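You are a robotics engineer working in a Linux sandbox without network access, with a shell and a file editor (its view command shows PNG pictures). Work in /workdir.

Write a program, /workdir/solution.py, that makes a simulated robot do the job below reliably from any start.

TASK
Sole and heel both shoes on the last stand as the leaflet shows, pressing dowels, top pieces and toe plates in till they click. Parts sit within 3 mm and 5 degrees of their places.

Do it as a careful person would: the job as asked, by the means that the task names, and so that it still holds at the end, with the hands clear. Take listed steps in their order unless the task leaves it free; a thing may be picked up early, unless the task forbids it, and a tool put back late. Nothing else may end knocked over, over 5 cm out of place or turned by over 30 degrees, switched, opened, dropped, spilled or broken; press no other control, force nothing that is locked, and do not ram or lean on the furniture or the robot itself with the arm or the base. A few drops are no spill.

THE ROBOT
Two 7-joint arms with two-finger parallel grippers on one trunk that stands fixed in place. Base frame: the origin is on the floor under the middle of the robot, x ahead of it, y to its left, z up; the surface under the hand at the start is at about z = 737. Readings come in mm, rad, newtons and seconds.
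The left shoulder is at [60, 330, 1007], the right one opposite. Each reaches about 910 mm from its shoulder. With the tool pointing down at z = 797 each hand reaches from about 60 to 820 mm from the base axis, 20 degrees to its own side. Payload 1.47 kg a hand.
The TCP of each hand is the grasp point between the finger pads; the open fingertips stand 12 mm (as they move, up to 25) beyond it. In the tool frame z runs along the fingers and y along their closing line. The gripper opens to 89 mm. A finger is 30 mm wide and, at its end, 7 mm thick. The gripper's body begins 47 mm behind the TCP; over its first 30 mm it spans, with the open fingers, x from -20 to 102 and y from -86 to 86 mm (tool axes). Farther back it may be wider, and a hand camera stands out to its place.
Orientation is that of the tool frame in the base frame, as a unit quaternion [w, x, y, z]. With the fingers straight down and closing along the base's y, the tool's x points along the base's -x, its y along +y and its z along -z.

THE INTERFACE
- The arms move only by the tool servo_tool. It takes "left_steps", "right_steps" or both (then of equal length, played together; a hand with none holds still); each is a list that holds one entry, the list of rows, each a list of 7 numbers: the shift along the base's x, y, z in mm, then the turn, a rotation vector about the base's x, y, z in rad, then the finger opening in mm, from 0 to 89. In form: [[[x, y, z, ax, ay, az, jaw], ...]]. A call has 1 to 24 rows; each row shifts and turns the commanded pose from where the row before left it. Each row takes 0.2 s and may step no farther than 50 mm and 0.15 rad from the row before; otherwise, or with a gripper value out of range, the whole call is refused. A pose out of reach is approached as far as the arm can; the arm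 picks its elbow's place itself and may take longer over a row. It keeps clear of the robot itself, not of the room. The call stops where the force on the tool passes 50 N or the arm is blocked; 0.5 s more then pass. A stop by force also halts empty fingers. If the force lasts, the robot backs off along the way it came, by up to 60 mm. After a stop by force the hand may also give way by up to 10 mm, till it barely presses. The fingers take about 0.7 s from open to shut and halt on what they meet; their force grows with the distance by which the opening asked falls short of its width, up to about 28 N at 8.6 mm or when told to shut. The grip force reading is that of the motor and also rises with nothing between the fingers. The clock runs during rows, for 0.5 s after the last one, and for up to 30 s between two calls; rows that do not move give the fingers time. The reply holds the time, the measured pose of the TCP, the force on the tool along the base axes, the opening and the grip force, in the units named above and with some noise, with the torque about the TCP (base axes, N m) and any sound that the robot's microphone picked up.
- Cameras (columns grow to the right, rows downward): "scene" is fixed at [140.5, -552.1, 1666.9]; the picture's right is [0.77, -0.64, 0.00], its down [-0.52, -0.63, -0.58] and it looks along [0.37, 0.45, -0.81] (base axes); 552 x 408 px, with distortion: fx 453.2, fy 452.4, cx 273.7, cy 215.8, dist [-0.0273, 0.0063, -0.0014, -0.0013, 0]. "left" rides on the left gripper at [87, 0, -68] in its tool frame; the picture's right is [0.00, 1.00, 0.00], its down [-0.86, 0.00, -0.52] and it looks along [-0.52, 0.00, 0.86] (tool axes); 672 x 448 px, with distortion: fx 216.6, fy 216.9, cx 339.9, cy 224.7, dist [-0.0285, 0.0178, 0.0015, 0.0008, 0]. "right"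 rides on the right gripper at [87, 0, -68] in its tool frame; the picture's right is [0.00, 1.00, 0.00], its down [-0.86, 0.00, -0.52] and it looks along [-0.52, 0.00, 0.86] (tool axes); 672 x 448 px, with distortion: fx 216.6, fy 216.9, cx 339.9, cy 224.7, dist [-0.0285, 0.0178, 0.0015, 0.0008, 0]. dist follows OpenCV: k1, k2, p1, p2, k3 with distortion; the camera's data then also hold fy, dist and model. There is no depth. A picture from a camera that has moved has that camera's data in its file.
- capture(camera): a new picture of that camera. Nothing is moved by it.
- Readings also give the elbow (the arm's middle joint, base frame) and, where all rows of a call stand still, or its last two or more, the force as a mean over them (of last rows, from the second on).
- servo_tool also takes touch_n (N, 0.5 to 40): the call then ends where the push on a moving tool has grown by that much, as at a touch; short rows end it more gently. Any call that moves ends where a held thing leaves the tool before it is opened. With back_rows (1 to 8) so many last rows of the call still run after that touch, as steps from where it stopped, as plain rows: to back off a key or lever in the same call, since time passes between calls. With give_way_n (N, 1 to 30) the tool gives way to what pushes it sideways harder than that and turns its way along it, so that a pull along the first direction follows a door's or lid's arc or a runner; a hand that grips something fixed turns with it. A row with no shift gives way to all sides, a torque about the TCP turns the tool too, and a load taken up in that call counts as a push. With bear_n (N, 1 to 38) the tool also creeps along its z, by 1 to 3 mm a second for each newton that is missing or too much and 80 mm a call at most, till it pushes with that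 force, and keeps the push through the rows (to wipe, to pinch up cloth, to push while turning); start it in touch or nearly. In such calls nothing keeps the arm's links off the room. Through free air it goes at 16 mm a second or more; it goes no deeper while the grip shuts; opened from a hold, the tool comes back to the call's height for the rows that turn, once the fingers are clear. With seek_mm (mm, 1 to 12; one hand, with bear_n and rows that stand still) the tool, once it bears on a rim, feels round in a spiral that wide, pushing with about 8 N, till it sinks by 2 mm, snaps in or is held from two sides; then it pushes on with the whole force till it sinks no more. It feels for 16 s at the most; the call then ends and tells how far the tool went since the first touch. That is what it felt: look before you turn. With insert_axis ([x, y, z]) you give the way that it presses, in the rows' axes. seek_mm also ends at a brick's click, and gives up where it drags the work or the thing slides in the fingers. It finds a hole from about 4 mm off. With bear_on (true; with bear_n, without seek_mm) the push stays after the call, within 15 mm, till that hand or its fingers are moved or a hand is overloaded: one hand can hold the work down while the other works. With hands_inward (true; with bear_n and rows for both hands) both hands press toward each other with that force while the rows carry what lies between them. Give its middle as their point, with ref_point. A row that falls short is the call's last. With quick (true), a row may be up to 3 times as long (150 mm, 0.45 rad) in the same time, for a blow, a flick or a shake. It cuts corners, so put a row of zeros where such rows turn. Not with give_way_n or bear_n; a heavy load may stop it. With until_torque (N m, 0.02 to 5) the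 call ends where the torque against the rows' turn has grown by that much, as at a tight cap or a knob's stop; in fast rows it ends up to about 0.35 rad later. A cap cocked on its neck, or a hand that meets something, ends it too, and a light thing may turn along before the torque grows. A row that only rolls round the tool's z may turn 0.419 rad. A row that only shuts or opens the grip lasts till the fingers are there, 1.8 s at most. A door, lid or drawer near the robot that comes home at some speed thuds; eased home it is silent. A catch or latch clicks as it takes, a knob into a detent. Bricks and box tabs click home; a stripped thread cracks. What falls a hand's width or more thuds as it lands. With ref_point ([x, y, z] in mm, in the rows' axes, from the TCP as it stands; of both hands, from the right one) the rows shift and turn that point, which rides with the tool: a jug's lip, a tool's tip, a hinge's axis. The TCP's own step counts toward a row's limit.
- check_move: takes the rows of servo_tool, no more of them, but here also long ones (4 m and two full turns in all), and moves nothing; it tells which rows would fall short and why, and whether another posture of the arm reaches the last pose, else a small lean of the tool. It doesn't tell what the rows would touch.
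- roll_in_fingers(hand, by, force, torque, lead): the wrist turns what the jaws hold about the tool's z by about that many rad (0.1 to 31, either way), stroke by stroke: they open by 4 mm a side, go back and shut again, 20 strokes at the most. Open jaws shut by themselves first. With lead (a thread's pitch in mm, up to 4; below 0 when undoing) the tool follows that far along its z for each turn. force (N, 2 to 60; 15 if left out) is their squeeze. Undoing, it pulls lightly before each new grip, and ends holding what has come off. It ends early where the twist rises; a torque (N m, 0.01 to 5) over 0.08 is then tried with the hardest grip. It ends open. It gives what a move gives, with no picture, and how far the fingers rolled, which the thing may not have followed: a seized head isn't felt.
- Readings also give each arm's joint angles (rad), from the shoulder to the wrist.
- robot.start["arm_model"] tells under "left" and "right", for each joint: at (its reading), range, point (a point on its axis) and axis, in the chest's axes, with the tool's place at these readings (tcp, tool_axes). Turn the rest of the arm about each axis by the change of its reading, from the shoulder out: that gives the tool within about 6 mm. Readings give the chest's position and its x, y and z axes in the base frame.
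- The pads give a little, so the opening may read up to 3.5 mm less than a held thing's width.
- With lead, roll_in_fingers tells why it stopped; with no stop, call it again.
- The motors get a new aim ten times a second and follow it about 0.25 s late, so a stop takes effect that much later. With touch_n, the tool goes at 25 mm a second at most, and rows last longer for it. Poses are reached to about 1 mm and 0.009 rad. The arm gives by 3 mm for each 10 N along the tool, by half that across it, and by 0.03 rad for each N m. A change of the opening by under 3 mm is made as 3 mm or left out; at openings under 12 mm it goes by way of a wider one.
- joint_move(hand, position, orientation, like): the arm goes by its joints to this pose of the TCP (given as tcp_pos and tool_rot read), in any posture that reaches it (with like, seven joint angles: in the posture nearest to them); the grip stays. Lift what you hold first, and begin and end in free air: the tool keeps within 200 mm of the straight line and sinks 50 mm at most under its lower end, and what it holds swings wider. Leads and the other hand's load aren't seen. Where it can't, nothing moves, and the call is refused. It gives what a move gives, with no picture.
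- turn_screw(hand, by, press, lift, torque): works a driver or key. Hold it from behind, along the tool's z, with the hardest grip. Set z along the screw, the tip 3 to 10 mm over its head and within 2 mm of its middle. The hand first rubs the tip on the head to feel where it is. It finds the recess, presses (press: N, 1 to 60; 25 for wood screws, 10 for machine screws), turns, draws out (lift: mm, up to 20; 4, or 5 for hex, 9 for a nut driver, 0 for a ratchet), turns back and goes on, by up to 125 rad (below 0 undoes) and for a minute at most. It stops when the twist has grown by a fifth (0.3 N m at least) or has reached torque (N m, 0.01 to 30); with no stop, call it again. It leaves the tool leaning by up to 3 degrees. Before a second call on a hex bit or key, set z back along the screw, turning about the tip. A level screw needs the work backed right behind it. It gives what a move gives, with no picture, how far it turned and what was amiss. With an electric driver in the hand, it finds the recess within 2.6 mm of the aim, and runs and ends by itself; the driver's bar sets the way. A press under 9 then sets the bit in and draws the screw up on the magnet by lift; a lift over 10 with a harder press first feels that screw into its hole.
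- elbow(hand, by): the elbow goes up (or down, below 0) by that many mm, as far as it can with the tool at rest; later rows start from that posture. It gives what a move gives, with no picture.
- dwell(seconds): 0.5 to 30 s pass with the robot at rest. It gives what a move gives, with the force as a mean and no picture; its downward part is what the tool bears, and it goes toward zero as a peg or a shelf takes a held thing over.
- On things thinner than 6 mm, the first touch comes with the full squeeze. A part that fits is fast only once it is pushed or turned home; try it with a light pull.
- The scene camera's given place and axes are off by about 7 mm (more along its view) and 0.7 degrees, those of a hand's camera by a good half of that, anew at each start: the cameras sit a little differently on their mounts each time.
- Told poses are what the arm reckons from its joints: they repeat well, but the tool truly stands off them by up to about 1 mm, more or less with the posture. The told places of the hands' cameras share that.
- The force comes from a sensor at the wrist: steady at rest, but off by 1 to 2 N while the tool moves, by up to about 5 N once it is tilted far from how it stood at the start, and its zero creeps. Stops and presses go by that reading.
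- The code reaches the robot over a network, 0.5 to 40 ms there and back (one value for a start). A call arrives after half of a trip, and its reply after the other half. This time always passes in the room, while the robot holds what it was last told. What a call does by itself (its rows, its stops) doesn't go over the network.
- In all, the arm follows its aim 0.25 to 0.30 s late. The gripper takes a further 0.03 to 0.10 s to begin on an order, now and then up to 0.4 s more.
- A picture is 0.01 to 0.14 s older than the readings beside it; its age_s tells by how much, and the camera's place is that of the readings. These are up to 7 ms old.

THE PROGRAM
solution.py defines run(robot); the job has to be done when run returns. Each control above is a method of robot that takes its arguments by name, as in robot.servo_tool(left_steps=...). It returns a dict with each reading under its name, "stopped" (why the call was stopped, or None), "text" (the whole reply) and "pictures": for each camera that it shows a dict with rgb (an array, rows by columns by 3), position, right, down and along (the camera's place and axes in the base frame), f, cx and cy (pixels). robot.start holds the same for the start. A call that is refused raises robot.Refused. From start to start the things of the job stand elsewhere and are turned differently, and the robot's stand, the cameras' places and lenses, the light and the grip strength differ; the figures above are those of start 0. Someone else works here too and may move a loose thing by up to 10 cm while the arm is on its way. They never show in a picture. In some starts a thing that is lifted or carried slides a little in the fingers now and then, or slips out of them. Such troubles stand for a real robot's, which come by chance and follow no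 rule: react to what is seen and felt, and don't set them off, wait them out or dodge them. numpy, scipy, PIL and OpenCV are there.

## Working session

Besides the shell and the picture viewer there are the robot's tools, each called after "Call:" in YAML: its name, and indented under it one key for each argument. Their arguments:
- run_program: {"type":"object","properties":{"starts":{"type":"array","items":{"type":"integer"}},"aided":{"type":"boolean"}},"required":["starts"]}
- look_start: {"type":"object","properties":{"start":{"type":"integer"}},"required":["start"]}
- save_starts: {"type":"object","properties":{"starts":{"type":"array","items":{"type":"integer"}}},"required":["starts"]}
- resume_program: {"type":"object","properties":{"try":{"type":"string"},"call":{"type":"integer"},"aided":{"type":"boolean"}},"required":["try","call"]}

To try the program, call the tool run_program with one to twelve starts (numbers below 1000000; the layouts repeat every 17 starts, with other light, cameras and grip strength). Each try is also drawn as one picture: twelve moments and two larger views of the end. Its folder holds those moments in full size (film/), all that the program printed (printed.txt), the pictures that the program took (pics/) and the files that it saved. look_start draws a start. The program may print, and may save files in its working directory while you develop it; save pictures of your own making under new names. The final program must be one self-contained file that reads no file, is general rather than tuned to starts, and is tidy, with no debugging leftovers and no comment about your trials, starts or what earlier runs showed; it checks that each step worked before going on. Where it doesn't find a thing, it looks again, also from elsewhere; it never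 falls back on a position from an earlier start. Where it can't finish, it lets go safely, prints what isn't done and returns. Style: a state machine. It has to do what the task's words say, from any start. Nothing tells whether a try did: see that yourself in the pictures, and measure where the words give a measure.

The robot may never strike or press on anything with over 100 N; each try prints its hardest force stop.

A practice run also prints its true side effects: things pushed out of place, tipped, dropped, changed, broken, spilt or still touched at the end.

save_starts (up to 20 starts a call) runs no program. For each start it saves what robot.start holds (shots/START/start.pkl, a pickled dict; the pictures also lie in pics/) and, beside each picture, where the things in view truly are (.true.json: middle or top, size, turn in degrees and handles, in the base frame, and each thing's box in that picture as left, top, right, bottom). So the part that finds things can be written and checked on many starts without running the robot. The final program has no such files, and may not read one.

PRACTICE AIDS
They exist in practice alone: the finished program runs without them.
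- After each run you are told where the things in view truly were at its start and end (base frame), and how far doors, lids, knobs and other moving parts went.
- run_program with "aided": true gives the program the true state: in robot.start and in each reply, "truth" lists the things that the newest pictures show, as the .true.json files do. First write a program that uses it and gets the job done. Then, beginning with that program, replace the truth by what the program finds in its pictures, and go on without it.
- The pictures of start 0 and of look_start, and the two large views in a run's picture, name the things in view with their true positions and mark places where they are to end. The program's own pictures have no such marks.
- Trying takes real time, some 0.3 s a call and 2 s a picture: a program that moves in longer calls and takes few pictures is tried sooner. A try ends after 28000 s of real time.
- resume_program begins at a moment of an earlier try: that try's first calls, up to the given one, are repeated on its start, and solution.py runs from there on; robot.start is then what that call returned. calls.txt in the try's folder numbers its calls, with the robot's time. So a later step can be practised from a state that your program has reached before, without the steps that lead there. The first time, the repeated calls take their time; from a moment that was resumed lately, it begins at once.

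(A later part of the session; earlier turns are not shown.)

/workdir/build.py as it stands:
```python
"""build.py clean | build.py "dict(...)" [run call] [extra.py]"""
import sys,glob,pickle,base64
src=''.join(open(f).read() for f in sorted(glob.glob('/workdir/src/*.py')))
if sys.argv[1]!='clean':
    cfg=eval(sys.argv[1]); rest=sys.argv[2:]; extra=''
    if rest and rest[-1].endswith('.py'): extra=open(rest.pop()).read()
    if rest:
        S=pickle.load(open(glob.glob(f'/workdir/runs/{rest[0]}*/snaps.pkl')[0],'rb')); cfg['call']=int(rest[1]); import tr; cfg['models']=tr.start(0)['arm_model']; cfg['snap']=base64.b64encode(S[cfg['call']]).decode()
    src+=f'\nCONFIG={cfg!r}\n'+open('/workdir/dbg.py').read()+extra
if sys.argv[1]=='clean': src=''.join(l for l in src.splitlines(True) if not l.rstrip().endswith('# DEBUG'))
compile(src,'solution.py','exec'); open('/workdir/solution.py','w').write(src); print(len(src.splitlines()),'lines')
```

View /workdir/v/i070.png

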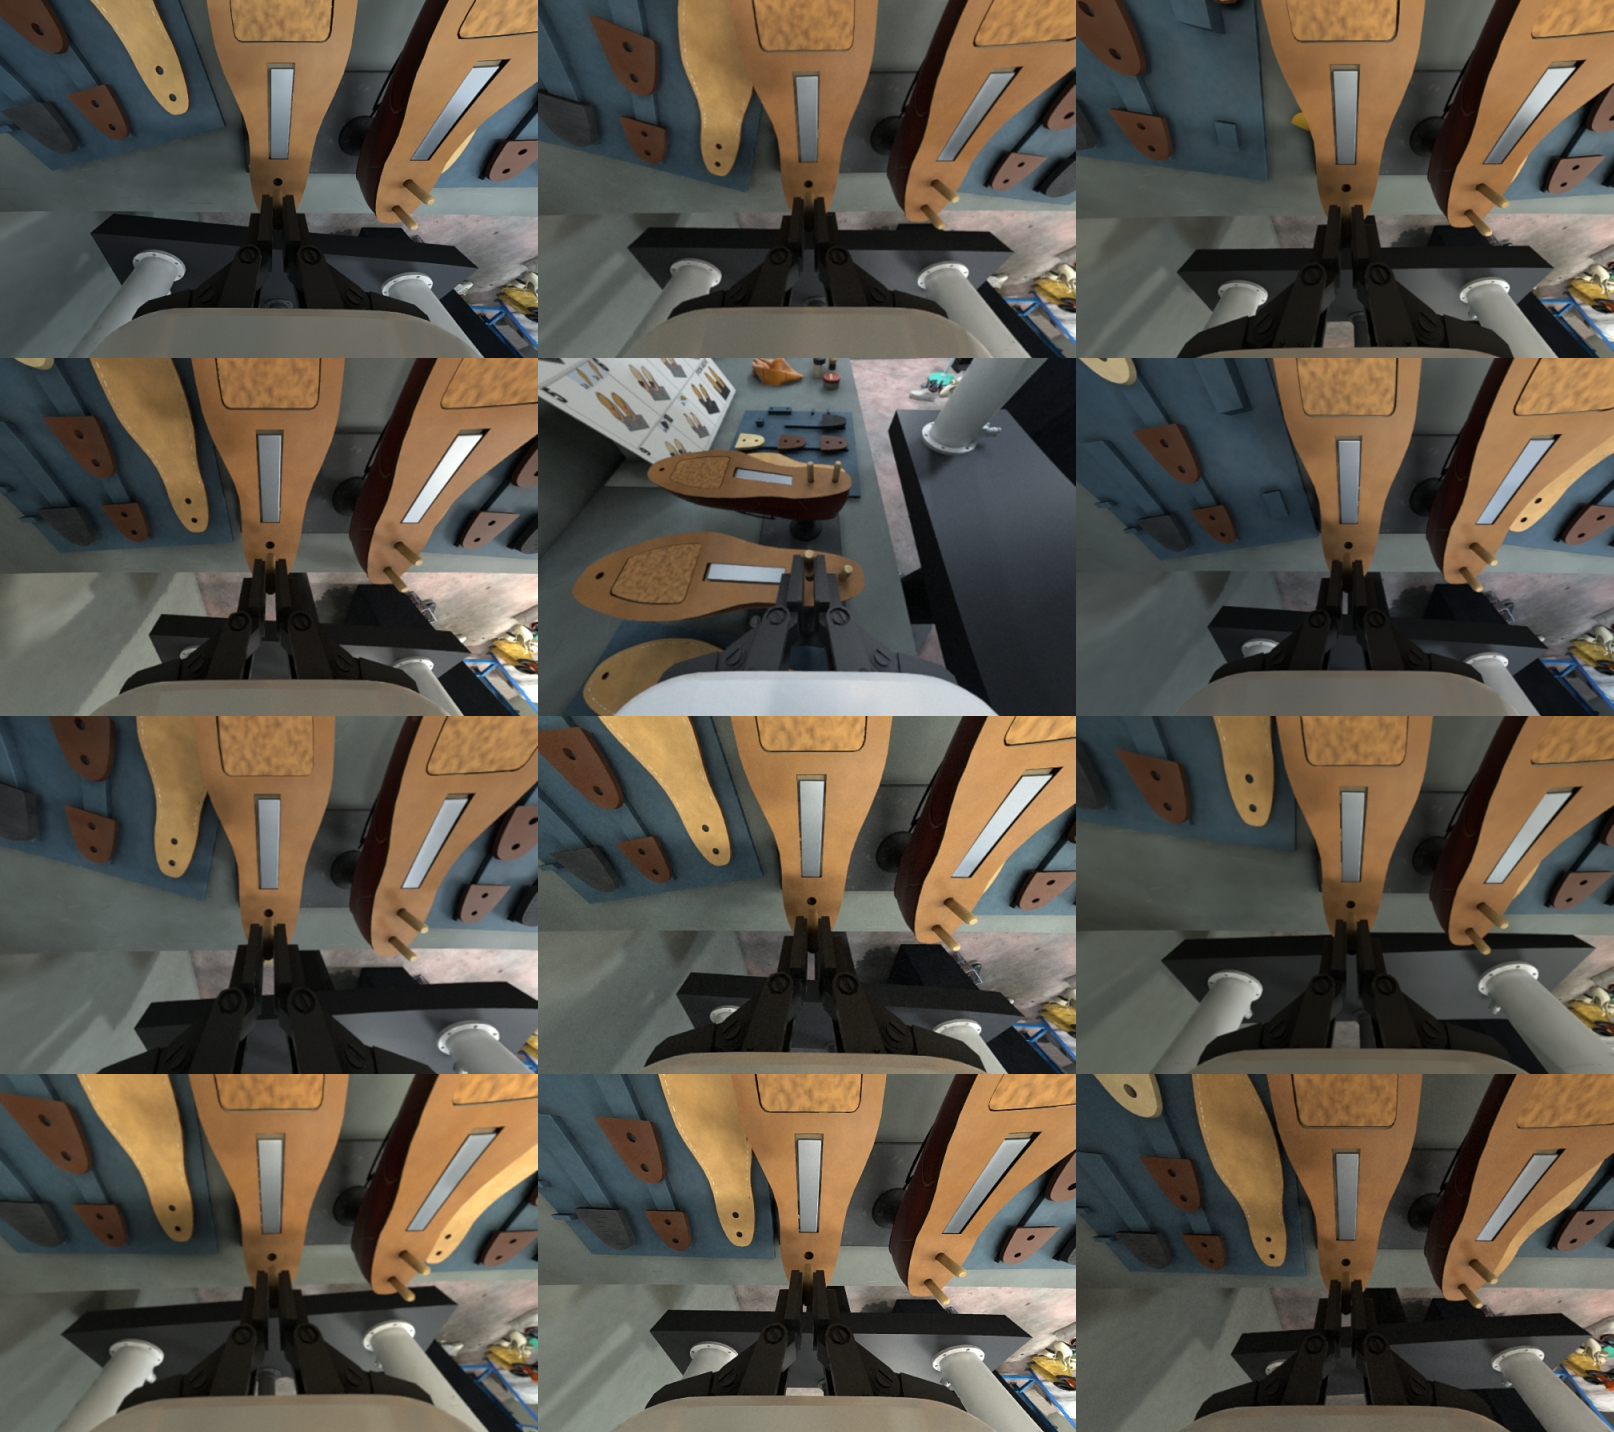

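View /workdir/v/m125.png

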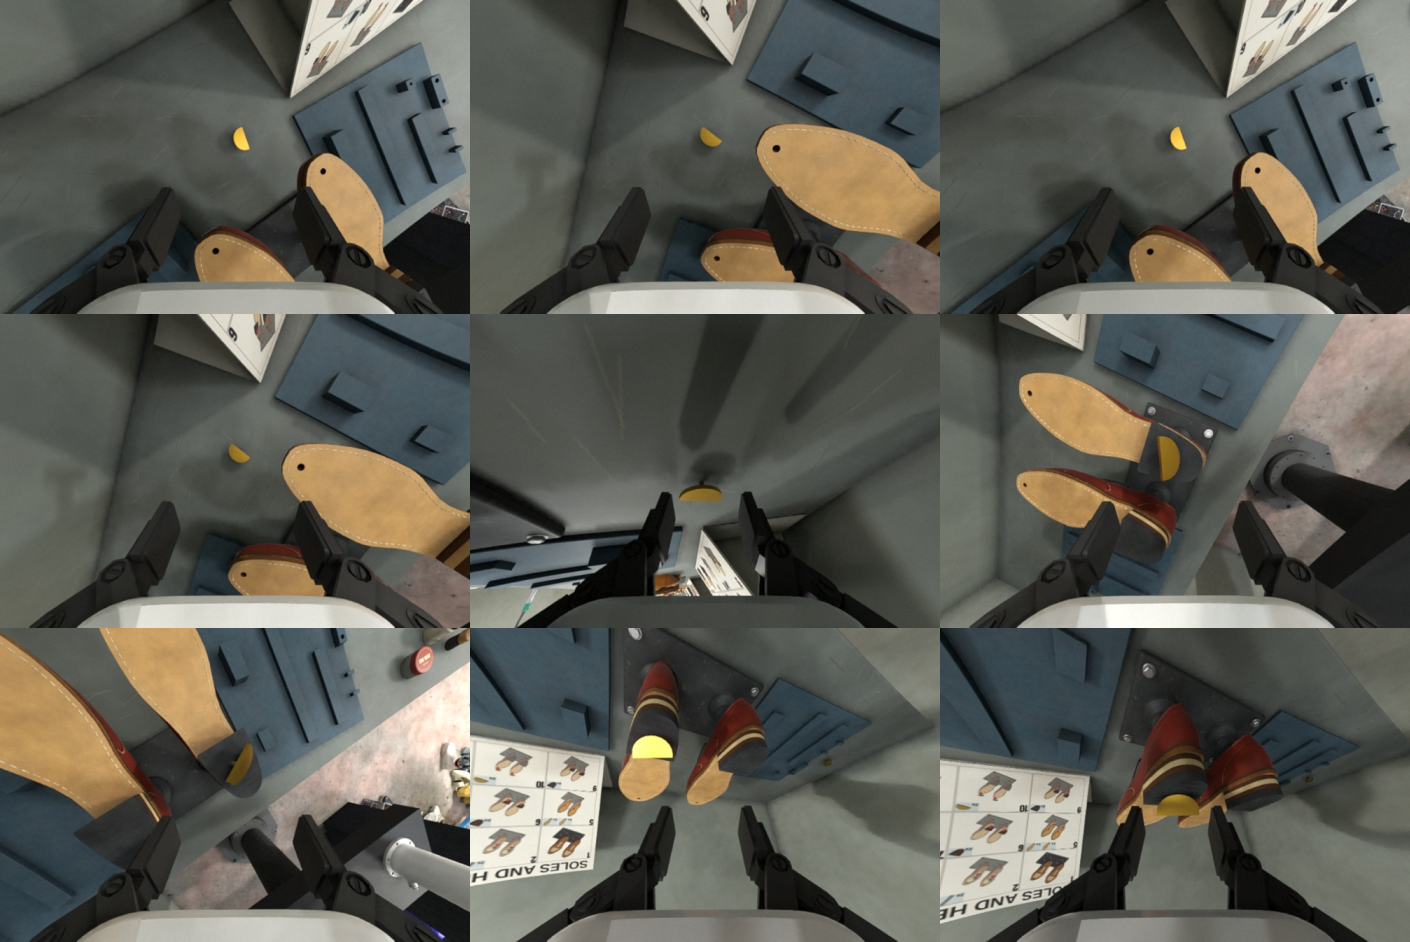

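```bash
cd /workdir && cp solution.py clean_v14.py && python3 build.py "dict(cap=1300)"; grep -l "has met something" runs/0{51,53,56,58,66,69}_*/{log,printed}.txt 2>/dev/null
```

```text
2450 lines
runs/053_start74/log.txt
runs/058_start93/printed.txt
```

Call:
run_program:
  starts: [125,134,135,136,137,138,139,140,141,142,143,144]

```text
start 125: the program ran to its end; ended at 1213 s after 572 calls; force stops 3, the hardest at 56 N; side effects: none; picture: runs/071_start125/film.png
truly, at the start (base frame, mm): steel shank middle [598.0, -314.0, 768.0], turned 1.0 degrees; cork filler middle [664.0, -249.0, 768.0], turned 1.0 degrees; leather sole middle [657.0, -62.0, 776.0], turned 1.0 degrees; dark heel lift middle [558.0, -164.0, 769.0], turned 1.0 degrees; pale heel lift middle [758.0, -160.0, 769.0], turned 1.0 degrees; dark heel lift middle [658.0, -162.0, 769.0], turned 1.0 degrees; steel shank middle [531.0, 533.0, 768.0], turned 9.0 degrees; cork filler middle [608.0, 481.0, 768.0], turned 9.0 degrees; leather sole middle [636.0, 296.0, 776.0], turned 9.0 degrees; dark heel lift middle [520.0, 379.0, 769.0], turned 9.0 degrees; pale heel lift middle [717.0, 411.0, 769.0], turned 9.0 degrees; dark heel lift middle [619.0, 395.0, 769.0], turned 9.0 degrees; heel dowel middle [690.0, -310.0, 777.0], turned 1.0 degrees; heel dowel middle [735.0, -309.0, 777.0], turned 1.0 degrees; rubber top piece middle [560.0, -252.0, 770.0], turned 1.0 degrees; toe plate middle [818.0, 100.0, 756.0], turned 81.0 degrees
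truly, at the end (base frame, mm): leather sole middle [652.0, 56.0, 882.0], turned 6.0 degrees; dark heel lift middle [564.0, 48.0, 880.0], turned 6.0 degrees; pale heel lift middle [564.0, 48.0, 886.0], turned 6.0 degrees; dark heel lift middle [564.0, 48.0, 892.0], turned 6.0 degrees; leather sole middle [640.0, 175.0, 882.0], turned 5.0 degrees; dark heel lift middle [553.0, 167.0, 880.0], turned 5.0 degrees; pale heel lift middle [553.0, 167.0, 886.0], turned 5.0 degrees; dark heel lift middle [553.0, 167.0, 892.0], turned 5.0 degrees; rubber top piece middle [564.0, 47.0, 900.0], turned 6.0 degrees; toe plate middle [760.0, 62.0, 888.0], turned 5.0 degrees; rubber top piece middle [552.0, 167.0, 900.0], turned 5.0 degrees; toe plate middle [748.0, 189.0, 888.0], turned 5.0 degrees; wax tin middle [570.0, -510.0, 761.0], turned -85.0 degrees; parts board middle [618.0, 403.0, 764.0], turned -81.0 degrees; dauber middle [572.0, -645.0, 787.0], turned -85.0 degrees; cream jar middle [617.0, -585.0, 772.0], turned -85.0 degrees

start 134: the program ran to its end; ended at 1204 s after 599 calls; force stops 0; side effects: none; picture: runs/071_start134/film.png
truly, at the start (base frame, mm): steel shank middle [401.0, -321.0, 761.0], turned 0.0 degrees; cork filler middle [469.0, -258.0, 761.0], turned 0.0 degrees; leather sole middle [468.0, -71.0, 769.0], turned 0.0 degrees; dark heel lift middle [366.0, -170.0, 762.0], turned 0.0 degrees; pale heel lift middle [566.0, -172.0, 762.0], turned 0.0 degrees; dark heel lift middle [466.0, -171.0, 762.0], turned 0.0 degrees; steel shank middle [458.0, 524.0, 761.0], turned 0.0 degrees; cork filler middle [526.0, 461.0, 761.0], turned 0.0 degrees; leather sole middle [525.0, 274.0, 769.0], turned 0.0 degrees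; dark heel lift middle [423.0, 374.0, 762.0], turned 0.0 degrees; pale heel lift middle [623.0, 375.0, 762.0], turned 0.0 degrees; dark heel lift middle [523.0, 374.0, 762.0], turned 0.0 degrees; heel dowel middle [494.0, -319.0, 770.0], turned 0.0 degrees; heel dowel middle [539.0, -320.0, 770.0], turned 0.0 degrees; rubber top piece middle [366.0, -258.0, 763.0], turned 0.0 degrees; toe plate middle [286.0, -101.0, 749.0], turned -155.0 degrees
truly, at the end (base frame, mm): leather sole middle [478.0, 35.0, 875.0], turned 0.0 degrees; dark heel lift middle [390.0, 36.0, 885.0], turned -1.0 degrees; pale heel lift middle [390.0, 36.0, 879.0], turned -1.0 degrees; dark heel lift middle [390.0, 36.0, 873.0], turned 0.0 degrees; leather sole middle [479.0, 156.0, 875.0], turned 0.0 degrees; dark heel lift middle [391.0, 156.0, 873.0], turned 0.0 degrees; pale heel lift middle [391.0, 156.0, 879.0], turned -1.0 degrees; dark heel lift middle [391.0, 156.0, 885.0], turned -1.0 degrees; rubber top piece middle [389.0, 36.0, 893.0], turned -1.0 degrees; toe plate middle [586.0, 30.0, 881.0], turned 0.0 degrees; rubber top piece middle [390.0, 156.0, 893.0], turned -1.0 degrees; toe plate middle [587.0, 158.0, 881.0], turned 0.0 degrees; wax tin middle [338.0, -519.0, 755.0], turned -90.0 degrees; cream jar middle [378.0, -599.0, 765.0], turned -90.0 degrees; parts board middle [524.0, 382.0, 758.0], turned -90.0 degrees; dauber middle [327.0, -654.0, 780.0], turned -90.0 degrees

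start 135: the program ran to its end; ended at 1159 s after 556 calls; force stops 0; side effects: none; picture: runs/071_start135/film.png
truly, at the start (base frame, mm): steel shank middle [377.0, -506.0, 765.0], turned -1.0 degrees; cork filler middle [446.0, -445.0, 765.0], turned -1.0 degrees; leather sole middle [448.0, -258.0, 773.0], turned -1.0 degrees; dark heel lift middle [345.0, -356.0, 766.0], turned -1.0 degrees; pale heel lift middle [545.0, -361.0, 766.0], turned -1.0 degrees; dark heel lift middle [445.0, -358.0, 766.0], turned -1.0 degrees; steel shank middle [484.0, 384.0, 765.0], turned -12.0 degrees; cork filler middle [537.0, 309.0, 765.0], turned -12.0 degrees; leather sole middle [628.0, -34.0, 751.0], turned -16.0 degrees; dark heel lift middle [419.0, 245.0, 766.0], turned -12.0 degrees; pale heel lift middle [615.0, 205.0, 766.0], turned -12.0 degrees; dark heel lift middle [517.0, 225.0, 766.0], turned -12.0 degrees; heel dowel middle [470.0, -507.0, 774.0], turned -1.0 degrees; heel dowel middle [515.0, -508.0, 774.0], turned -1.0 degrees; rubber top piece middle [343.0, -444.0, 767.0], turned -1.0 degrees; toe plate middle [329.0, -582.0, 753.0], turned -113.0 degrees
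truly, at the end (base frame, mm): leather sole middle [447.0, -143.0, 879.0], turned -1.0 degrees; dark heel lift middle [360.0, -142.0, 889.0], turned -1.0 degrees; pale heel lift middle [360.0, -142.0, 883.0], turned -1.0 degrees; dark heel lift middle [359.0, -142.0, 877.0], turned -1.0 degrees; leather sole middle [449.0, -22.0, 879.0], turned -1.0 degrees; dark heel lift middle [361.0, -21.0, 889.0], turned -1.0 degrees; pale heel lift middle [361.0, -21.0, 883.0], turned -1.0 degrees; dark heel lift middle [361.0, -21.0, 877.0], turned -1.0 degrees; rubber top piece middle [359.0, -141.0, 897.0], turned -1.0 degrees; toe plate middle [556.0, -148.0, 885.0], turned -1.0 degrees; rubber top piece middle [361.0, -21.0, 897.0], turned -1.0 degrees; toe plate middle [557.0, -20.0, 885.0], turned 0.0 degrees; parts board middle [446.0, -366.0, 762.0], turned -91.0 degrees; wax tin middle [306.0, -696.0, 759.0], turned -91.0 degrees; parts board middle [519.0, 232.0, 762.0], turned -102.0 degrees; leaflet middle [721.0, -409.0, 878.0], turned -91.0 degrees

start 136: the program ran to its end; ended at 1123 s after 533 calls; force stops 0; side effects: none; picture: runs/071_start136/film.png
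truly, at the start (base frame, mm): steel shank middle [380.0, -387.0, 763.0], turned -3.0 degrees; cork filler middle [451.0, -328.0, 763.0], turned -3.0 degrees; leather sole middle [459.0, -141.0, 771.0], turned -3.0 degrees; dark heel lift middle [352.0, -235.0, 764.0], turned -3.0 degrees; pale heel lift middle [552.0, -246.0, 764.0], turned -3.0 degrees; dark heel lift middle [452.0, -241.0, 764.0], turned -3.0 degrees; steel shank middle [492.0, 453.0, 763.0], turned -5.0 degrees; cork filler middle [554.0, 384.0, 763.0], turned -5.0 degrees; leather sole middle [708.0, 156.0, 764.0], turned 176.0 degrees; dark heel lift middle [442.0, 307.0, 764.0], turned -5.0 degrees; pale heel lift middle [641.0, 288.0, 764.0], turned -5.0 degrees; dark heel lift middle [542.0, 298.0, 764.0], turned -5.0 degrees; heel dowel middle [472.0, -390.0, 772.0], turned -3.0 degrees; heel dowel middle [517.0, -393.0, 772.0], turned -3.0 degrees; rubber top piece middle [347.0, -323.0, 766.0], turned -3.0 degrees; toe plate middle [605.0, -420.0, 749.0], turned -34.0 degrees
truly, at the end (base frame, mm): leather sole middle [495.0, -26.0, 878.0], turned -4.0 degrees; dark heel lift middle [407.0, -20.0, 888.0], turned -4.0 degrees; pale heel lift middle [407.0, -20.0, 882.0], turned -4.0 degrees; dark heel lift middle [406.0, -20.0, 876.0], turned -4.0 degrees; leather sole middle [503.0, 94.0, 878.0], turned -4.0 degrees; dark heel lift middle [415.0, 100.0, 887.0], turned -4.0 degrees; pale heel lift middle [416.0, 100.0, 881.0], turned -4.0 degrees; dark heel lift middle [416.0, 100.0, 875.0], turned -4.0 degrees; rubber top piece middle [407.0, -20.0, 895.0], turned -4.0 degrees; toe plate middle [603.0, -38.0, 884.0], turned -6.0 degrees; rubber top piece middle [415.0, 100.0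, 895.0], turned -5.0 degrees; toe plate middle [612.0, 90.0, 884.0], turned -4.0 degrees; wax tin middle [322.0, -570.0, 757.0], turned -94.0 degrees; cream jar middle [356.0, -653.0, 767.0], turned -94.0 degrees; parts board middle [453.0, -249.0, 760.0], turned -93.0 degrees; parts board middle [544.0, 306.0, 760.0], turned -95.0 degrees

start 137: the program ran to its end; ended at 2093 s after 997 calls; force stops 3, the hardest at 60 N; side effects: none; picture: runs/071_start137/film.png
truly, at the start (base frame, mm): steel shank middle [345.0, -327.0, 762.0], turned 2.0 degrees; cork filler middle [410.0, -261.0, 762.0], turned 2.0 degrees; leather sole middle [402.0, -75.0, 770.0], turned 2.0 degrees; dark heel lift middle [304.0, -178.0, 763.0], turned 2.0 degrees; pale heel lift middle [504.0, -172.0, 763.0], turned 2.0 degrees; dark heel lift middle [404.0, -175.0, 763.0], turned 2.0 degrees; steel shank middle [390.0, 509.0, 762.0], turned 4.0 degrees; cork filler middle [461.0, 451.0, 762.0], turned 4.0 degrees; leather sole middle [668.0, 162.0, 748.0], turned 52.0 degrees; dark heel lift middle [364.0, 357.0, 763.0], turned 4.0 degrees; pale heel lift middle [563.0, 371.0, 763.0], turned 4.0 degrees; dark heel lift middle [464.0, 364.0, 763.0], turned 4.0 degrees; heel dowel middle [437.0, -322.0, 771.0], turned 2.0 degrees; heel dowel middle [482.0, -320.0, 771.0], turned 2.0 degrees; rubber top piece middle [307.0, -266.0, 764.0], turned 2.0 degrees; toe plate middle [361.0, -417.0, 750.0], turned -152.0 degrees
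truly, at the end (base frame, mm): leather sole middle [422.0, 26.0, 876.0], turned 3.0 degrees; dark heel lift middle [334.0, 22.0, 886.0], turned 3.0 degrees; pale heel lift middle [334.0, 22.0, 880.0], turned 3.0 degrees; dark heel lift middle [334.0, 22.0, 874.0], turned 3.0 degrees; leather sole middle [416.0, 146.0, 876.0], turned 3.0 degrees; dark heel lift middle [328.0, 142.0, 886.0], turned 2.0 degrees; pale heel lift middle [328.0, 143.0, 880.0], turned 2.0 degrees; dark heel lift middle [328.0, 142.0, 874.0], turned 2.0 degrees; rubber top piece middle [334.0, 22.0, 894.0], turned 2.0 degrees; toe plate middle [530.0, 28.0, 882.0], turned 4.0 degrees; rubber top piece middle [328.0, 142.0, 894.0], turned 2.0 degrees; toe plate middle [425.0, 209.0, 755.0], turned -76.0 degrees; wax tin middle [315.0, -534.0, 756.0], turned -87.0 degrees; parts board middle [464.0, 372.0, 759.0], turned -86.0 degrees; cream jar middle [359.0, -612.0, 766.0], turned -87.0 degrees; dauber middle [312.0, -670.0, 781.0], turned -87.0 degrees

start 138: the program ran to its end; ended at 1207 s after 590 calls; force stops 0; side effects: none; picture: runs/071_start138/film.png
truly, at the start (base frame, mm): steel shank middle [447.0, -523.0, 756.0], turned 8.0 degrees; cork filler middle [505.0, -451.0, 756.0], turned 8.0 degrees; leather sole middle [477.0, -266.0, 765.0], turned 8.0 degrees; dark heel lift middle [390.0, -379.0, 758.0], turned 8.0 degrees; pale heel lift middle [588.0, -351.0, 758.0], turned 8.0 degrees; dark heel lift middle [489.0, -365.0, 758.0], turned 8.0 degrees; steel shank middle [416.0, 408.0, 756.0], turned 10.0 degrees; cork filler middle [493.0, 358.0, 756.0], turned 10.0 degrees; leather sole middle [524.0, 174.0, 765.0], turned 10.0 degrees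; dark heel lift middle [406.0, 254.0, 758.0], turned 10.0 degrees; pale heel lift middle [603.0, 289.0, 758.0], turned 10.0 degrees; dark heel lift middle [505.0, 272.0, 758.0], turned 10.0 degrees; heel dowel middle [538.0, -508.0, 766.0], turned 8.0 degrees; heel dowel middle [583.0, -502.0, 766.0], turned 8.0 degrees; rubber top piece middle [403.0, -466.0, 759.0], turned 8.0 degrees; toe plate middle [633.0, -524.0, 742.0], turned -65.0 degrees
truly, at the end (base frame, mm): leather sole middle [501.0, -104.0, 871.0], turned 2.0 degrees; dark heel lift middle [413.0, -107.0, 881.0], turned 2.0 degrees; pale heel lift middle [414.0, -107.0, 875.0], turned 2.0 degrees; dark heel lift middle [414.0, -107.0, 869.0], turned 2.0 degrees; leather sole middle [498.0, 16.0, 871.0], turned 1.0 degrees; dark heel lift middle [410.0, 14.0, 881.0], turned 1.0 degrees; pale heel lift middle [410.0, 14.0, 875.0], turned 1.0 degrees; dark heel lift middle [410.0, 14.0, 869.0], turned 1.0 degrees; rubber top piece middle [413.0, -106.0, 888.0], turned 2.0 degrees; toe plate middle [610.0, -105.0, 877.0], turned 2.0 degrees; rubber top piece middle [410.0, 14.0, 888.0], turned 1.0 degrees; toe plate middle [606.0, 23.0, 877.0], turned 1.0 degrees; parts board middle [492.0, -373.0, 753.0], turned -82.0 degrees; parts board middle [505.0, 280.0, 753.0], turned -80.0 degrees; wax tin middle [382.0, -662.0, 750.0], turned -88.0 degrees; cream jar middle [424.0, -741.0, 761.0], turned -88.0 degrees

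start 139: the program ran to its end; ended at 1175 s after 567 calls; force stops 0; side effects: none; picture: runs/071_start139/film.png
truly, at the start (base frame, mm): steel shank middle [497.0, -411.0, 759.0], turned 8.0 degrees; cork filler middle [555.0, -340.0, 759.0], turned 8.0 degrees; leather sole middle [527.0, -155.0, 767.0], turned 8.0 degrees; dark heel lift middle [441.0, -268.0, 760.0], turned 8.0 degrees; pale heel lift middle [639.0, -240.0, 760.0], turned 8.0 degrees; dark heel lift middle [540.0, -254.0, 760.0], turned 8.0 degrees; steel shank middle [419.0, 462.0, 759.0], turned 20.0 degrees; cork filler middle [504.0, 426.0, 759.0], turned 20.0 degrees; leather sole middle [567.0, 250.0, 767.0], turned 20.0 degrees; dark heel lift middle [437.0, 309.0, 760.0], turned 20.0 degrees; pale heel lift middle [625.0, 378.0, 760.0], turned 20.0 degrees; dark heel lift middle [531.0, 343.0, 760.0], turned 20.0 degrees; heel dowel middle [589.0, -397.0, 768.0], turned 8.0 degrees; heel dowel middle [633.0, -390.0, 768.0], turned 8.0 degrees; rubber top piece middle [453.0, -355.0, 761.0], turned 8.0 degrees; toe plate middle [444.0, -495.0, 747.0], turned 111.0 degrees
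truly, at the end (base frame, mm): leather sole middle [511.0, -35.0, 873.0], turned 7.0 degrees; dark heel lift middle [423.0, -45.0, 883.0], turned 7.0 degrees; pale heel lift middle [424.0, -45.0, 877.0], turned 7.0 degrees; dark heel lift middle [423.0, -45.0, 871.0], turned 7.0 degrees; leather sole middle [497.0, 84.0, 873.0], turned 7.0 degrees; dark heel lift middle [409.0, 74.0, 883.0], turned 7.0 degrees; pale heel lift middle [409.0, 74.0, 877.0], turned 7.0 degrees; dark heel lift middle [409.0, 74.0, 871.0], turned 7.0 degrees; rubber top piece middle [423.0, -45.0, 891.0], turned 8.0 degrees; toe plate middle [619.0, -26.0, 879.0], turned 7.0 degrees; rubber top piece middle [409.0, 74.0, 891.0], turned 6.0 degrees; toe plate middle [604.0, 101.0, 879.0], turned 7.0 degrees; wax tin middle [441.0, -602.0, 752.0], turned -83.0 degrees; parts board middle [529.0, 351.0, 755.0], turned -69.0 degrees; cream jar middle [490.0, -677.0, 763.0], turned -83.0 degrees; parts board middle [542.0, -262.0, 755.0], turned -82.0 degrees

start 140: the program ran to its end; ended at 1178 s after 571 calls; force stops 0; side effects: none; picture: runs/071_start140/film.png
truly, at the start (base frame, mm): steel shank middle [409.0, -442.0, 761.0], turned -7.0 degrees; cork filler middle [484.0, -387.0, 761.0], turned -7.0 degrees; leather sole middle [503.0, -201.0, 769.0], turned -7.0 degrees; dark heel lift middle [391.0, -289.0, 762.0], turned -7.0 degrees; pale heel lift middle [590.0, -312.0, 762.0], turned -7.0 degrees; dark heel lift middle [490.0, -301.0, 762.0], turned -7.0 degrees; steel shank middle [511.0, 400.0, 761.0], turned -18.0 degrees; cork filler middle [556.0, 320.0, 761.0], turned -18.0 degrees; leather sole middle [497.0, 142.0, 769.0], turned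 -18.0 degrees; dark heel lift middle [431.0, 268.0, 762.0], turned -18.0 degrees; pale heel lift middle [621.0, 208.0, 762.0], turned -18.0 degrees; dark heel lift middle [526.0, 238.0, 762.0], turned -18.0 degrees; heel dowel middle [501.0, -451.0, 770.0], turned -7.0 degrees; heel dowel middle [546.0, -456.0, 770.0], turned -7.0 degrees; rubber top piece middle [381.0, -376.0, 763.0], turned -7.0 degrees; toe plate middle [423.0, -528.0, 749.0], turned -116.0 degrees
truly, at the end (base frame, mm): leather sole middle [506.0, -85.0, 875.0], turned 1.0 degrees; dark heel lift middle [418.0, -88.0, 885.0], turned 1.0 degrees; pale heel lift middle [419.0, -88.0, 879.0], turned 2.0 degrees; dark heel lift middle [418.0, -87.0, 873.0], turned 1.0 degrees; leather sole middle [503.0, 35.0, 875.0], turned 2.0 degrees; dark heel lift middle [415.0, 33.0, 885.0], turned 2.0 degrees; pale heel lift middle [415.0, 33.0, 879.0], turned 2.0 degrees; dark heel lift middle [415.0, 33.0, 873.0], turned 2.0 degrees; rubber top piece middle [418.0, -88.0, 893.0], turned 2.0 degrees; toe plate middle [614.0, -86.0, 881.0], turned 2.0 degrees; rubber top piece middle [415.0, 32.0, 893.0], turned 2.0 degrees; toe plate middle [611.0, 42.0, 881.0], turned 2.0 degrees; parts board middle [490.0, -309.0, 758.0], turned -97.0 degrees; wax tin middle [386.0, -644.0, 755.0], turned -88.0 degrees; parts board middle [530.0, 245.0, 758.0], turned -108.0 degrees; cream jar middle [428.0, -723.0, 765.0], turned -88.0 degrees

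start 141: the program ran to its end; ended at 1325 s after 640 calls; force stops 2, the hardest at 61 N; side effects: none; picture: runs/071_start141/film.png
truly, at the start (base frame, mm): steel shank middle [484.0, -445.0, 766.0], turned 5.0 degrees; cork filler middle [545.0, -377.0, 766.0], turned 5.0 degrees; leather sole middle [527.0, -190.0, 775.0], turned 5.0 degrees; dark heel lift middle [435.0, -299.0, 768.0], turned 5.0 degrees; pale heel lift middle [634.0, -281.0, 768.0], turned 5.0 degrees; dark heel lift middle [534.0, -290.0, 768.0], turned 5.0 degrees; steel shank middle [564.0, 448.0, 766.0], turned -10.0 degrees; cork filler middle [619.0, 374.0, 766.0], turned -10.0 degrees; leather sole middle [749.0, 155.0, 767.0], turned -179.0 degrees; dark heel lift middle [502.0, 307.0, 768.0], turned -10.0 degrees; pale heel lift middle [699.0, 271.0, 768.0], turned -10.0 degrees; dark heel lift middle [600.0, 289.0, 768.0], turned -10.0 degrees; heel dowel middle [576.0, -435.0, 776.0], turned 5.0 degrees; heel dowel middle [621.0, -431.0, 776.0], turned 5.0 degrees; rubber top piece middle [442.0, -387.0, 769.0], turned 5.0 degrees; toe plate middle [543.0, -504.0, 755.0], turned 148.0 degrees
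truly, at the end (base frame, mm): leather sole middle [557.0, -79.0, 881.0], turned 0.0 degrees; dark heel lift middle [469.0, -79.0, 891.0], turned 0.0 degrees; pale heel lift middle [469.0, -79.0, 885.0], turned 0.0 degrees; dark heel lift middle [469.0, -78.0, 879.0], turned 0.0 degrees; leather sole middle [558.0, 41.0, 881.0], turned 0.0 degrees; dark heel lift middle [470.0, 41.0, 891.0], turned 0.0 degrees; pale heel lift middle [469.0, 41.0, 885.0], turned 0.0 degrees; dark heel lift middle [470.0, 41.0, 879.0], turned 0.0 degrees; rubber top piece middle [469.0, -79.0, 898.0], turned 1.0 degrees; toe plate middle [665.0, -84.0, 887.0], turned 0.0 degrees; rubber top piece middle [469.0, 41.0, 898.0], turned -1.0 degrees; toe plate middle [666.0, 44.0, 887.0], turned 0.0 degrees; wax tin middle [419.0, -634.0, 760.0], turned -90.0 degrees; parts board middle [536.0, -298.0, 763.0], turned -85.0 degrees; cream jar middle [459.0, -714.0, 771.0], turned -90.0 degrees; parts board middle [603.0, 297.0, 763.0], turned -100.0 degrees

start 142: the program ran to its end; ended at 1200 s after 584 calls; force stops 3, the hardest at 52 N; side effects: none; picture: runs/071_start142/film.png
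truly, at the start (base frame, mm): steel shank middle [598.0, -314.0, 766.0], turned 1.0 degrees; cork filler middle [664.0, -249.0, 766.0], turned 1.0 degrees; leather sole middle [657.0, -62.0, 774.0], turned 1.0 degrees; dark heel lift middle [558.0, -164.0, 767.0], turned 1.0 degrees; pale heel lift middle [758.0, -160.0, 767.0], turned 1.0 degrees; dark heel lift middle [658.0, -162.0, 767.0], turned 1.0 degrees; steel shank middle [531.0, 533.0, 766.0], turned 9.0 degrees; cork filler middle [608.0, 481.0, 766.0], turned 9.0 degrees; leather sole middle [636.0, 296.0, 774.0], turned 9.0 degrees; dark heel lift middle [520.0, 379.0, 767.0], turned 9.0 degrees; pale heel lift middle [717.0, 411.0, 767.0], turned 9.0 degrees; dark heel lift middle [619.0, 395.0, 767.0], turned 9.0 degrees; heel dowel middle [690.0, -310.0, 775.0], turned 1.0 degrees; heel dowel middle [735.0, -309.0, 775.0], turned 1.0 degrees; rubber top piece middle [560.0, -252.0, 768.0], turned 1.0 degrees; toe plate middle [818.0, 100.0, 754.0], turned 81.0 degrees
truly, at the end (base frame, mm): leather sole middle [652.0, 56.0, 880.0], turned 5.0 degrees; dark heel lift middle [564.0, 47.0, 878.0], turned 5.0 degrees; pale heel lift middle [564.0, 47.0, 884.0], turned 5.0 degrees; dark heel lift middle [564.0, 47.0, 890.0], turned 5.0 degrees; leather sole middle [640.0, 175.0, 880.0], turned 6.0 degrees; dark heel lift middle [553.0, 167.0, 878.0], turned 6.0 degrees; pale heel lift middle [553.0, 167.0, 884.0], turned 6.0 degrees; dark heel lift middle [553.0, 167.0, 890.0], turned 6.0 degrees; rubber top piece middle [564.0, 47.0, 898.0], turned 6.0 degrees; toe plate middle [760.0, 62.0, 886.0], turned 5.0 degrees; rubber top piece middle [552.0, 167.0, 898.0], turned 4.0 degrees; toe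 plate middle [748.0, 189.0, 886.0], turned 7.0 degrees; wax tin middle [570.0, -510.0, 760.0], turned -85.0 degrees; parts board middle [618.0, 403.0, 763.0], turned -81.0 degrees; dauber middle [572.0, -645.0, 785.0], turned -85.0 degrees; cream jar middle [617.0, -585.0, 770.0], turned -85.0 degrees

start 143: the program ran to its end; ended at 2237 s after 1131 calls; force stops 0; side effects: none; picture: runs/071_start143/film.png
truly, at the start (base frame, mm): steel shank middle [382.0, -426.0, 750.0], turned 0.0 degrees; cork filler middle [449.0, -363.0, 750.0], turned 0.0 degrees; leather sole middle [446.0, -176.0, 758.0], turned 0.0 degrees; dark heel lift middle [346.0, -276.0, 751.0], turned 0.0 degrees; pale heel lift middle [546.0, -275.0, 751.0], turned 0.0 degrees; dark heel lift middle [446.0, -276.0, 751.0], turned 0.0 degrees; steel shank middle [454.0, 428.0, 750.0], turned -4.0 degrees; cork filler middle [517.0, 361.0, 750.0], turned -4.0 degrees; leather sole middle [502.0, 174.0, 758.0], turned -4.0 degrees; dark heel lift middle [408.0, 281.0, 751.0], turned -4.0 degrees; pale heel lift middle [607.0, 268.0, 751.0], turned -4.0 degrees; dark heel lift middle [508.0, 274.0, 751.0], turned -4.0 degrees; heel dowel middle [475.0, -424.0, 759.0], turned 0.0 degrees; heel dowel middle [520.0, -423.0, 759.0], turned 0.0 degrees; rubber top piece middle [346.0, -364.0, 752.0], turned 0.0 degrees; toe plate middle [608.0, -221.0, 738.0], turned 23.0 degrees
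truly, at the end (base frame, mm): leather sole middle [461.0, -47.0, 864.0], turned 3.0 degrees; dark heel lift middle [373.0, -51.0, 874.0], turned 3.0 degrees; pale heel lift middle [372.0, -51.0, 868.0], turned 2.0 degrees; dark heel lift middle [373.0, -51.0, 862.0], turned 3.0 degrees; leather sole middle [455.0, 73.0, 864.0], turned 3.0 degrees; dark heel lift middle [367.0, 69.0, 874.0], turned 3.0 degrees; pale heel lift middle [367.0, 69.0, 868.0], turned 3.0 degrees; dark heel lift middle [367.0, 69.0, 862.0], turned 3.0 degrees; rubber top piece middle [373.0, -51.0, 882.0], turned 2.0 degrees; toe plate middle [569.0, -46.0, 870.0], turned 3.0 degrees; rubber top piece middle [367.0, 69.0, 882.0], turned 3.0 degrees; toe plate middle [563.0, 82.0, 870.0], turned 3.0 degrees; wax tin middle [352.0, -608.0, 743.0], turned -87.0 degrees; parts board middle [447.0, -284.0, 746.0], turned -90.0 degrees; parts board middle [509.0, 282.0, 746.0], turned -94.0 degrees; cream jar middle [396.0, -686.0, 754.0], turned -87.0 degrees

start 144: the program ran to its end; ended at 1162 s after 567 calls; force stops 0; side effects: none; picture: runs/071_start144/film.png
truly, at the start (base frame, mm): steel shank middle [563.0, -386.0, 751.0], turned -2.0 degrees; cork filler middle [633.0, -326.0, 751.0], turned -2.0 degrees; leather sole middle [637.0, -139.0, 759.0], turned -2.0 degrees; dark heel lift middle [533.0, -235.0, 752.0], turned -2.0 degrees; pale heel lift middle [732.0, -242.0, 752.0], turned -2.0 degrees; dark heel lift middle [632.0, -239.0, 752.0], turned -2.0 degrees; steel shank middle [473.0, 486.0, 751.0], turned 15.0 degrees; cork filler middle [555.0, 443.0, 751.0], turned 15.0 degrees; leather sole middle [792.0, 203.0, 737.0], turned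 77.0 degrees; dark heel lift middle [478.0, 332.0, 752.0], turned 15.0 degrees; pale heel lift middle [671.0, 384.0, 752.0], turned 15.0 degrees; dark heel lift middle [574.0, 358.0, 752.0], turned 15.0 degrees; heel dowel middle [656.0, -388.0, 760.0], turned -2.0 degrees; heel dowel middle [701.0, -389.0, 760.0], turned -2.0 degrees; rubber top piece middle [529.0, -323.0, 753.0], turned -2.0 degrees; toe plate middle [769.0, -348.0, 748.0], turned -140.0 degrees
truly, at the end (base frame, mm): leather sole middle [613.0, 19.0, 865.0], turned 5.0 degrees; dark heel lift middle [525.0, 10.0, 863.0], turned 5.0 degrees; pale heel lift middle [525.0, 10.0, 869.0], turned 5.0 degrees; dark heel lift middle [525.0, 10.0, 875.0], turned 6.0 degrees; leather sole middle [601.0, 138.0, 865.0], turned 5.0 degrees; dark heel lift middle [514.0, 130.0, 863.0], turned 5.0 degrees; pale heel lift middle [514.0, 130.0, 869.0], turned 5.0 degrees; dark heel lift middle [514.0, 130.0, 875.0], turned 5.0 degrees; rubber top piece middle [525.0, 10.0, 883.0], turned 7.0 degrees; toe plate middle [721.0, 25.0, 871.0], turned 6.0 degrees; rubber top piece middle [514.0, 129.0, 883.0], turned 6.0 degrees; toe plate middle [709.0, 152.0, 871.0], turned 6.0 degrees; wax tin middle [531.0, -547.0, 744.0], turned -85.0 degrees; parts board middle [573.0, 366.0, 747.0], turned -75.0 degrees; cream jar middle [579.0, -623.0, 755.0], turned -85.0 degrees; dauber middle [534.0, -682.0, 770.0], turned -85.0 degrees
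```

```bash
cd /workdir && cp clean_v14.py solution.py; ./ds.py 071 420 -a | grep '^#\|!\|via' | cut -c1-400; cat runs/071_start137/printed.txt | cut -c1-200; grep -n "^== \|Setback\|Not done\|>>>" runs/071_start137/log.txt | awk '/toe plate left/{f=1} f' | grep -v "== find\|== search" | cut -c1-170 | head -120
```

```text
# 071_start125
  18 toe plate R #479 via-set !the toe plate has less room than it seeme via-set S
# 071_start134
  11 dark lift L #336 !SLIP S !SLIP S
# 071_start135
  8 sole L #243 !SLIP S
# 071_start136
# 071_start137
  19 toe plate L #522 !SLIP S3 !NOWAY S4 !NOWAY S7 !NOWAY S15 !NOWAY S13 S
# 071_start138
  1 shank L #72 via-set !missed S
  19 toe plate L #533 !askew
# 071_start139
  18 toe plate R #491 !SLIP S
# 071_start140
  1 shank L #61 !SLIP S !missed S !missed S
# 071_start141
  8 sole L #262 !SLIP S
  10 dark lift R #323 !SLIP S
  12 pale lift L #392 !notthere S via-sli !notthere S
# 071_start142
  18 toe plate R #482 via-set S
# 071_start143
  13 pale lift R #742 via-sli !notthere S13 S
  19 toe plate L #1074 !askew
# 071_start144
  19 toe plate L #524 !notthere S
1172:== plan [19] toe plate left call 522 real 1335
1175:== approach [19] toe plate left call 524 real 1341
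1184:== grasp [19] toe plate left call 528 real 1346
1188:== carry [19] toe plate left call 531 real 1351
1190:>>> Setback: stopped in row 8 (left hand): the held thing left the tool; the commanded pose is now the measured one
1191:== recover [19] toe plate left call 532 real 1353
1237:== plan [19] toe plate left call 547 real 1382
1238:>>> Setback: there is no way to take the toe plate
1239:== recover [19] toe plate left call 547 real 1403
1296:== plan [19] toe plate left call 566 real 1472
1297:>>> Setback: there is no way to take the toe plate
1298:== recover [19] toe plate left call 566 real 1493
1390:== plan [19] toe plate left call 599 real 1656
1391:>>> Setback: there is no way to take the toe plate
1392:== recover [19] toe plate left call 599 real 1673
1748:== plan [19] toe plate left call 807 real 1987
1749:>>> Setback: there is no way to take the toe plate
1750:== recover [19] toe plate left call 807 real 2004
2079:== give_up [19] toe plate left call 996 real 2318
2080:>>> Not done: toe plate (left shoe)
2081:== finish [19] toe plate left call 996 real 2318
2083:>>> calls 997 pics 177 real 2322
```

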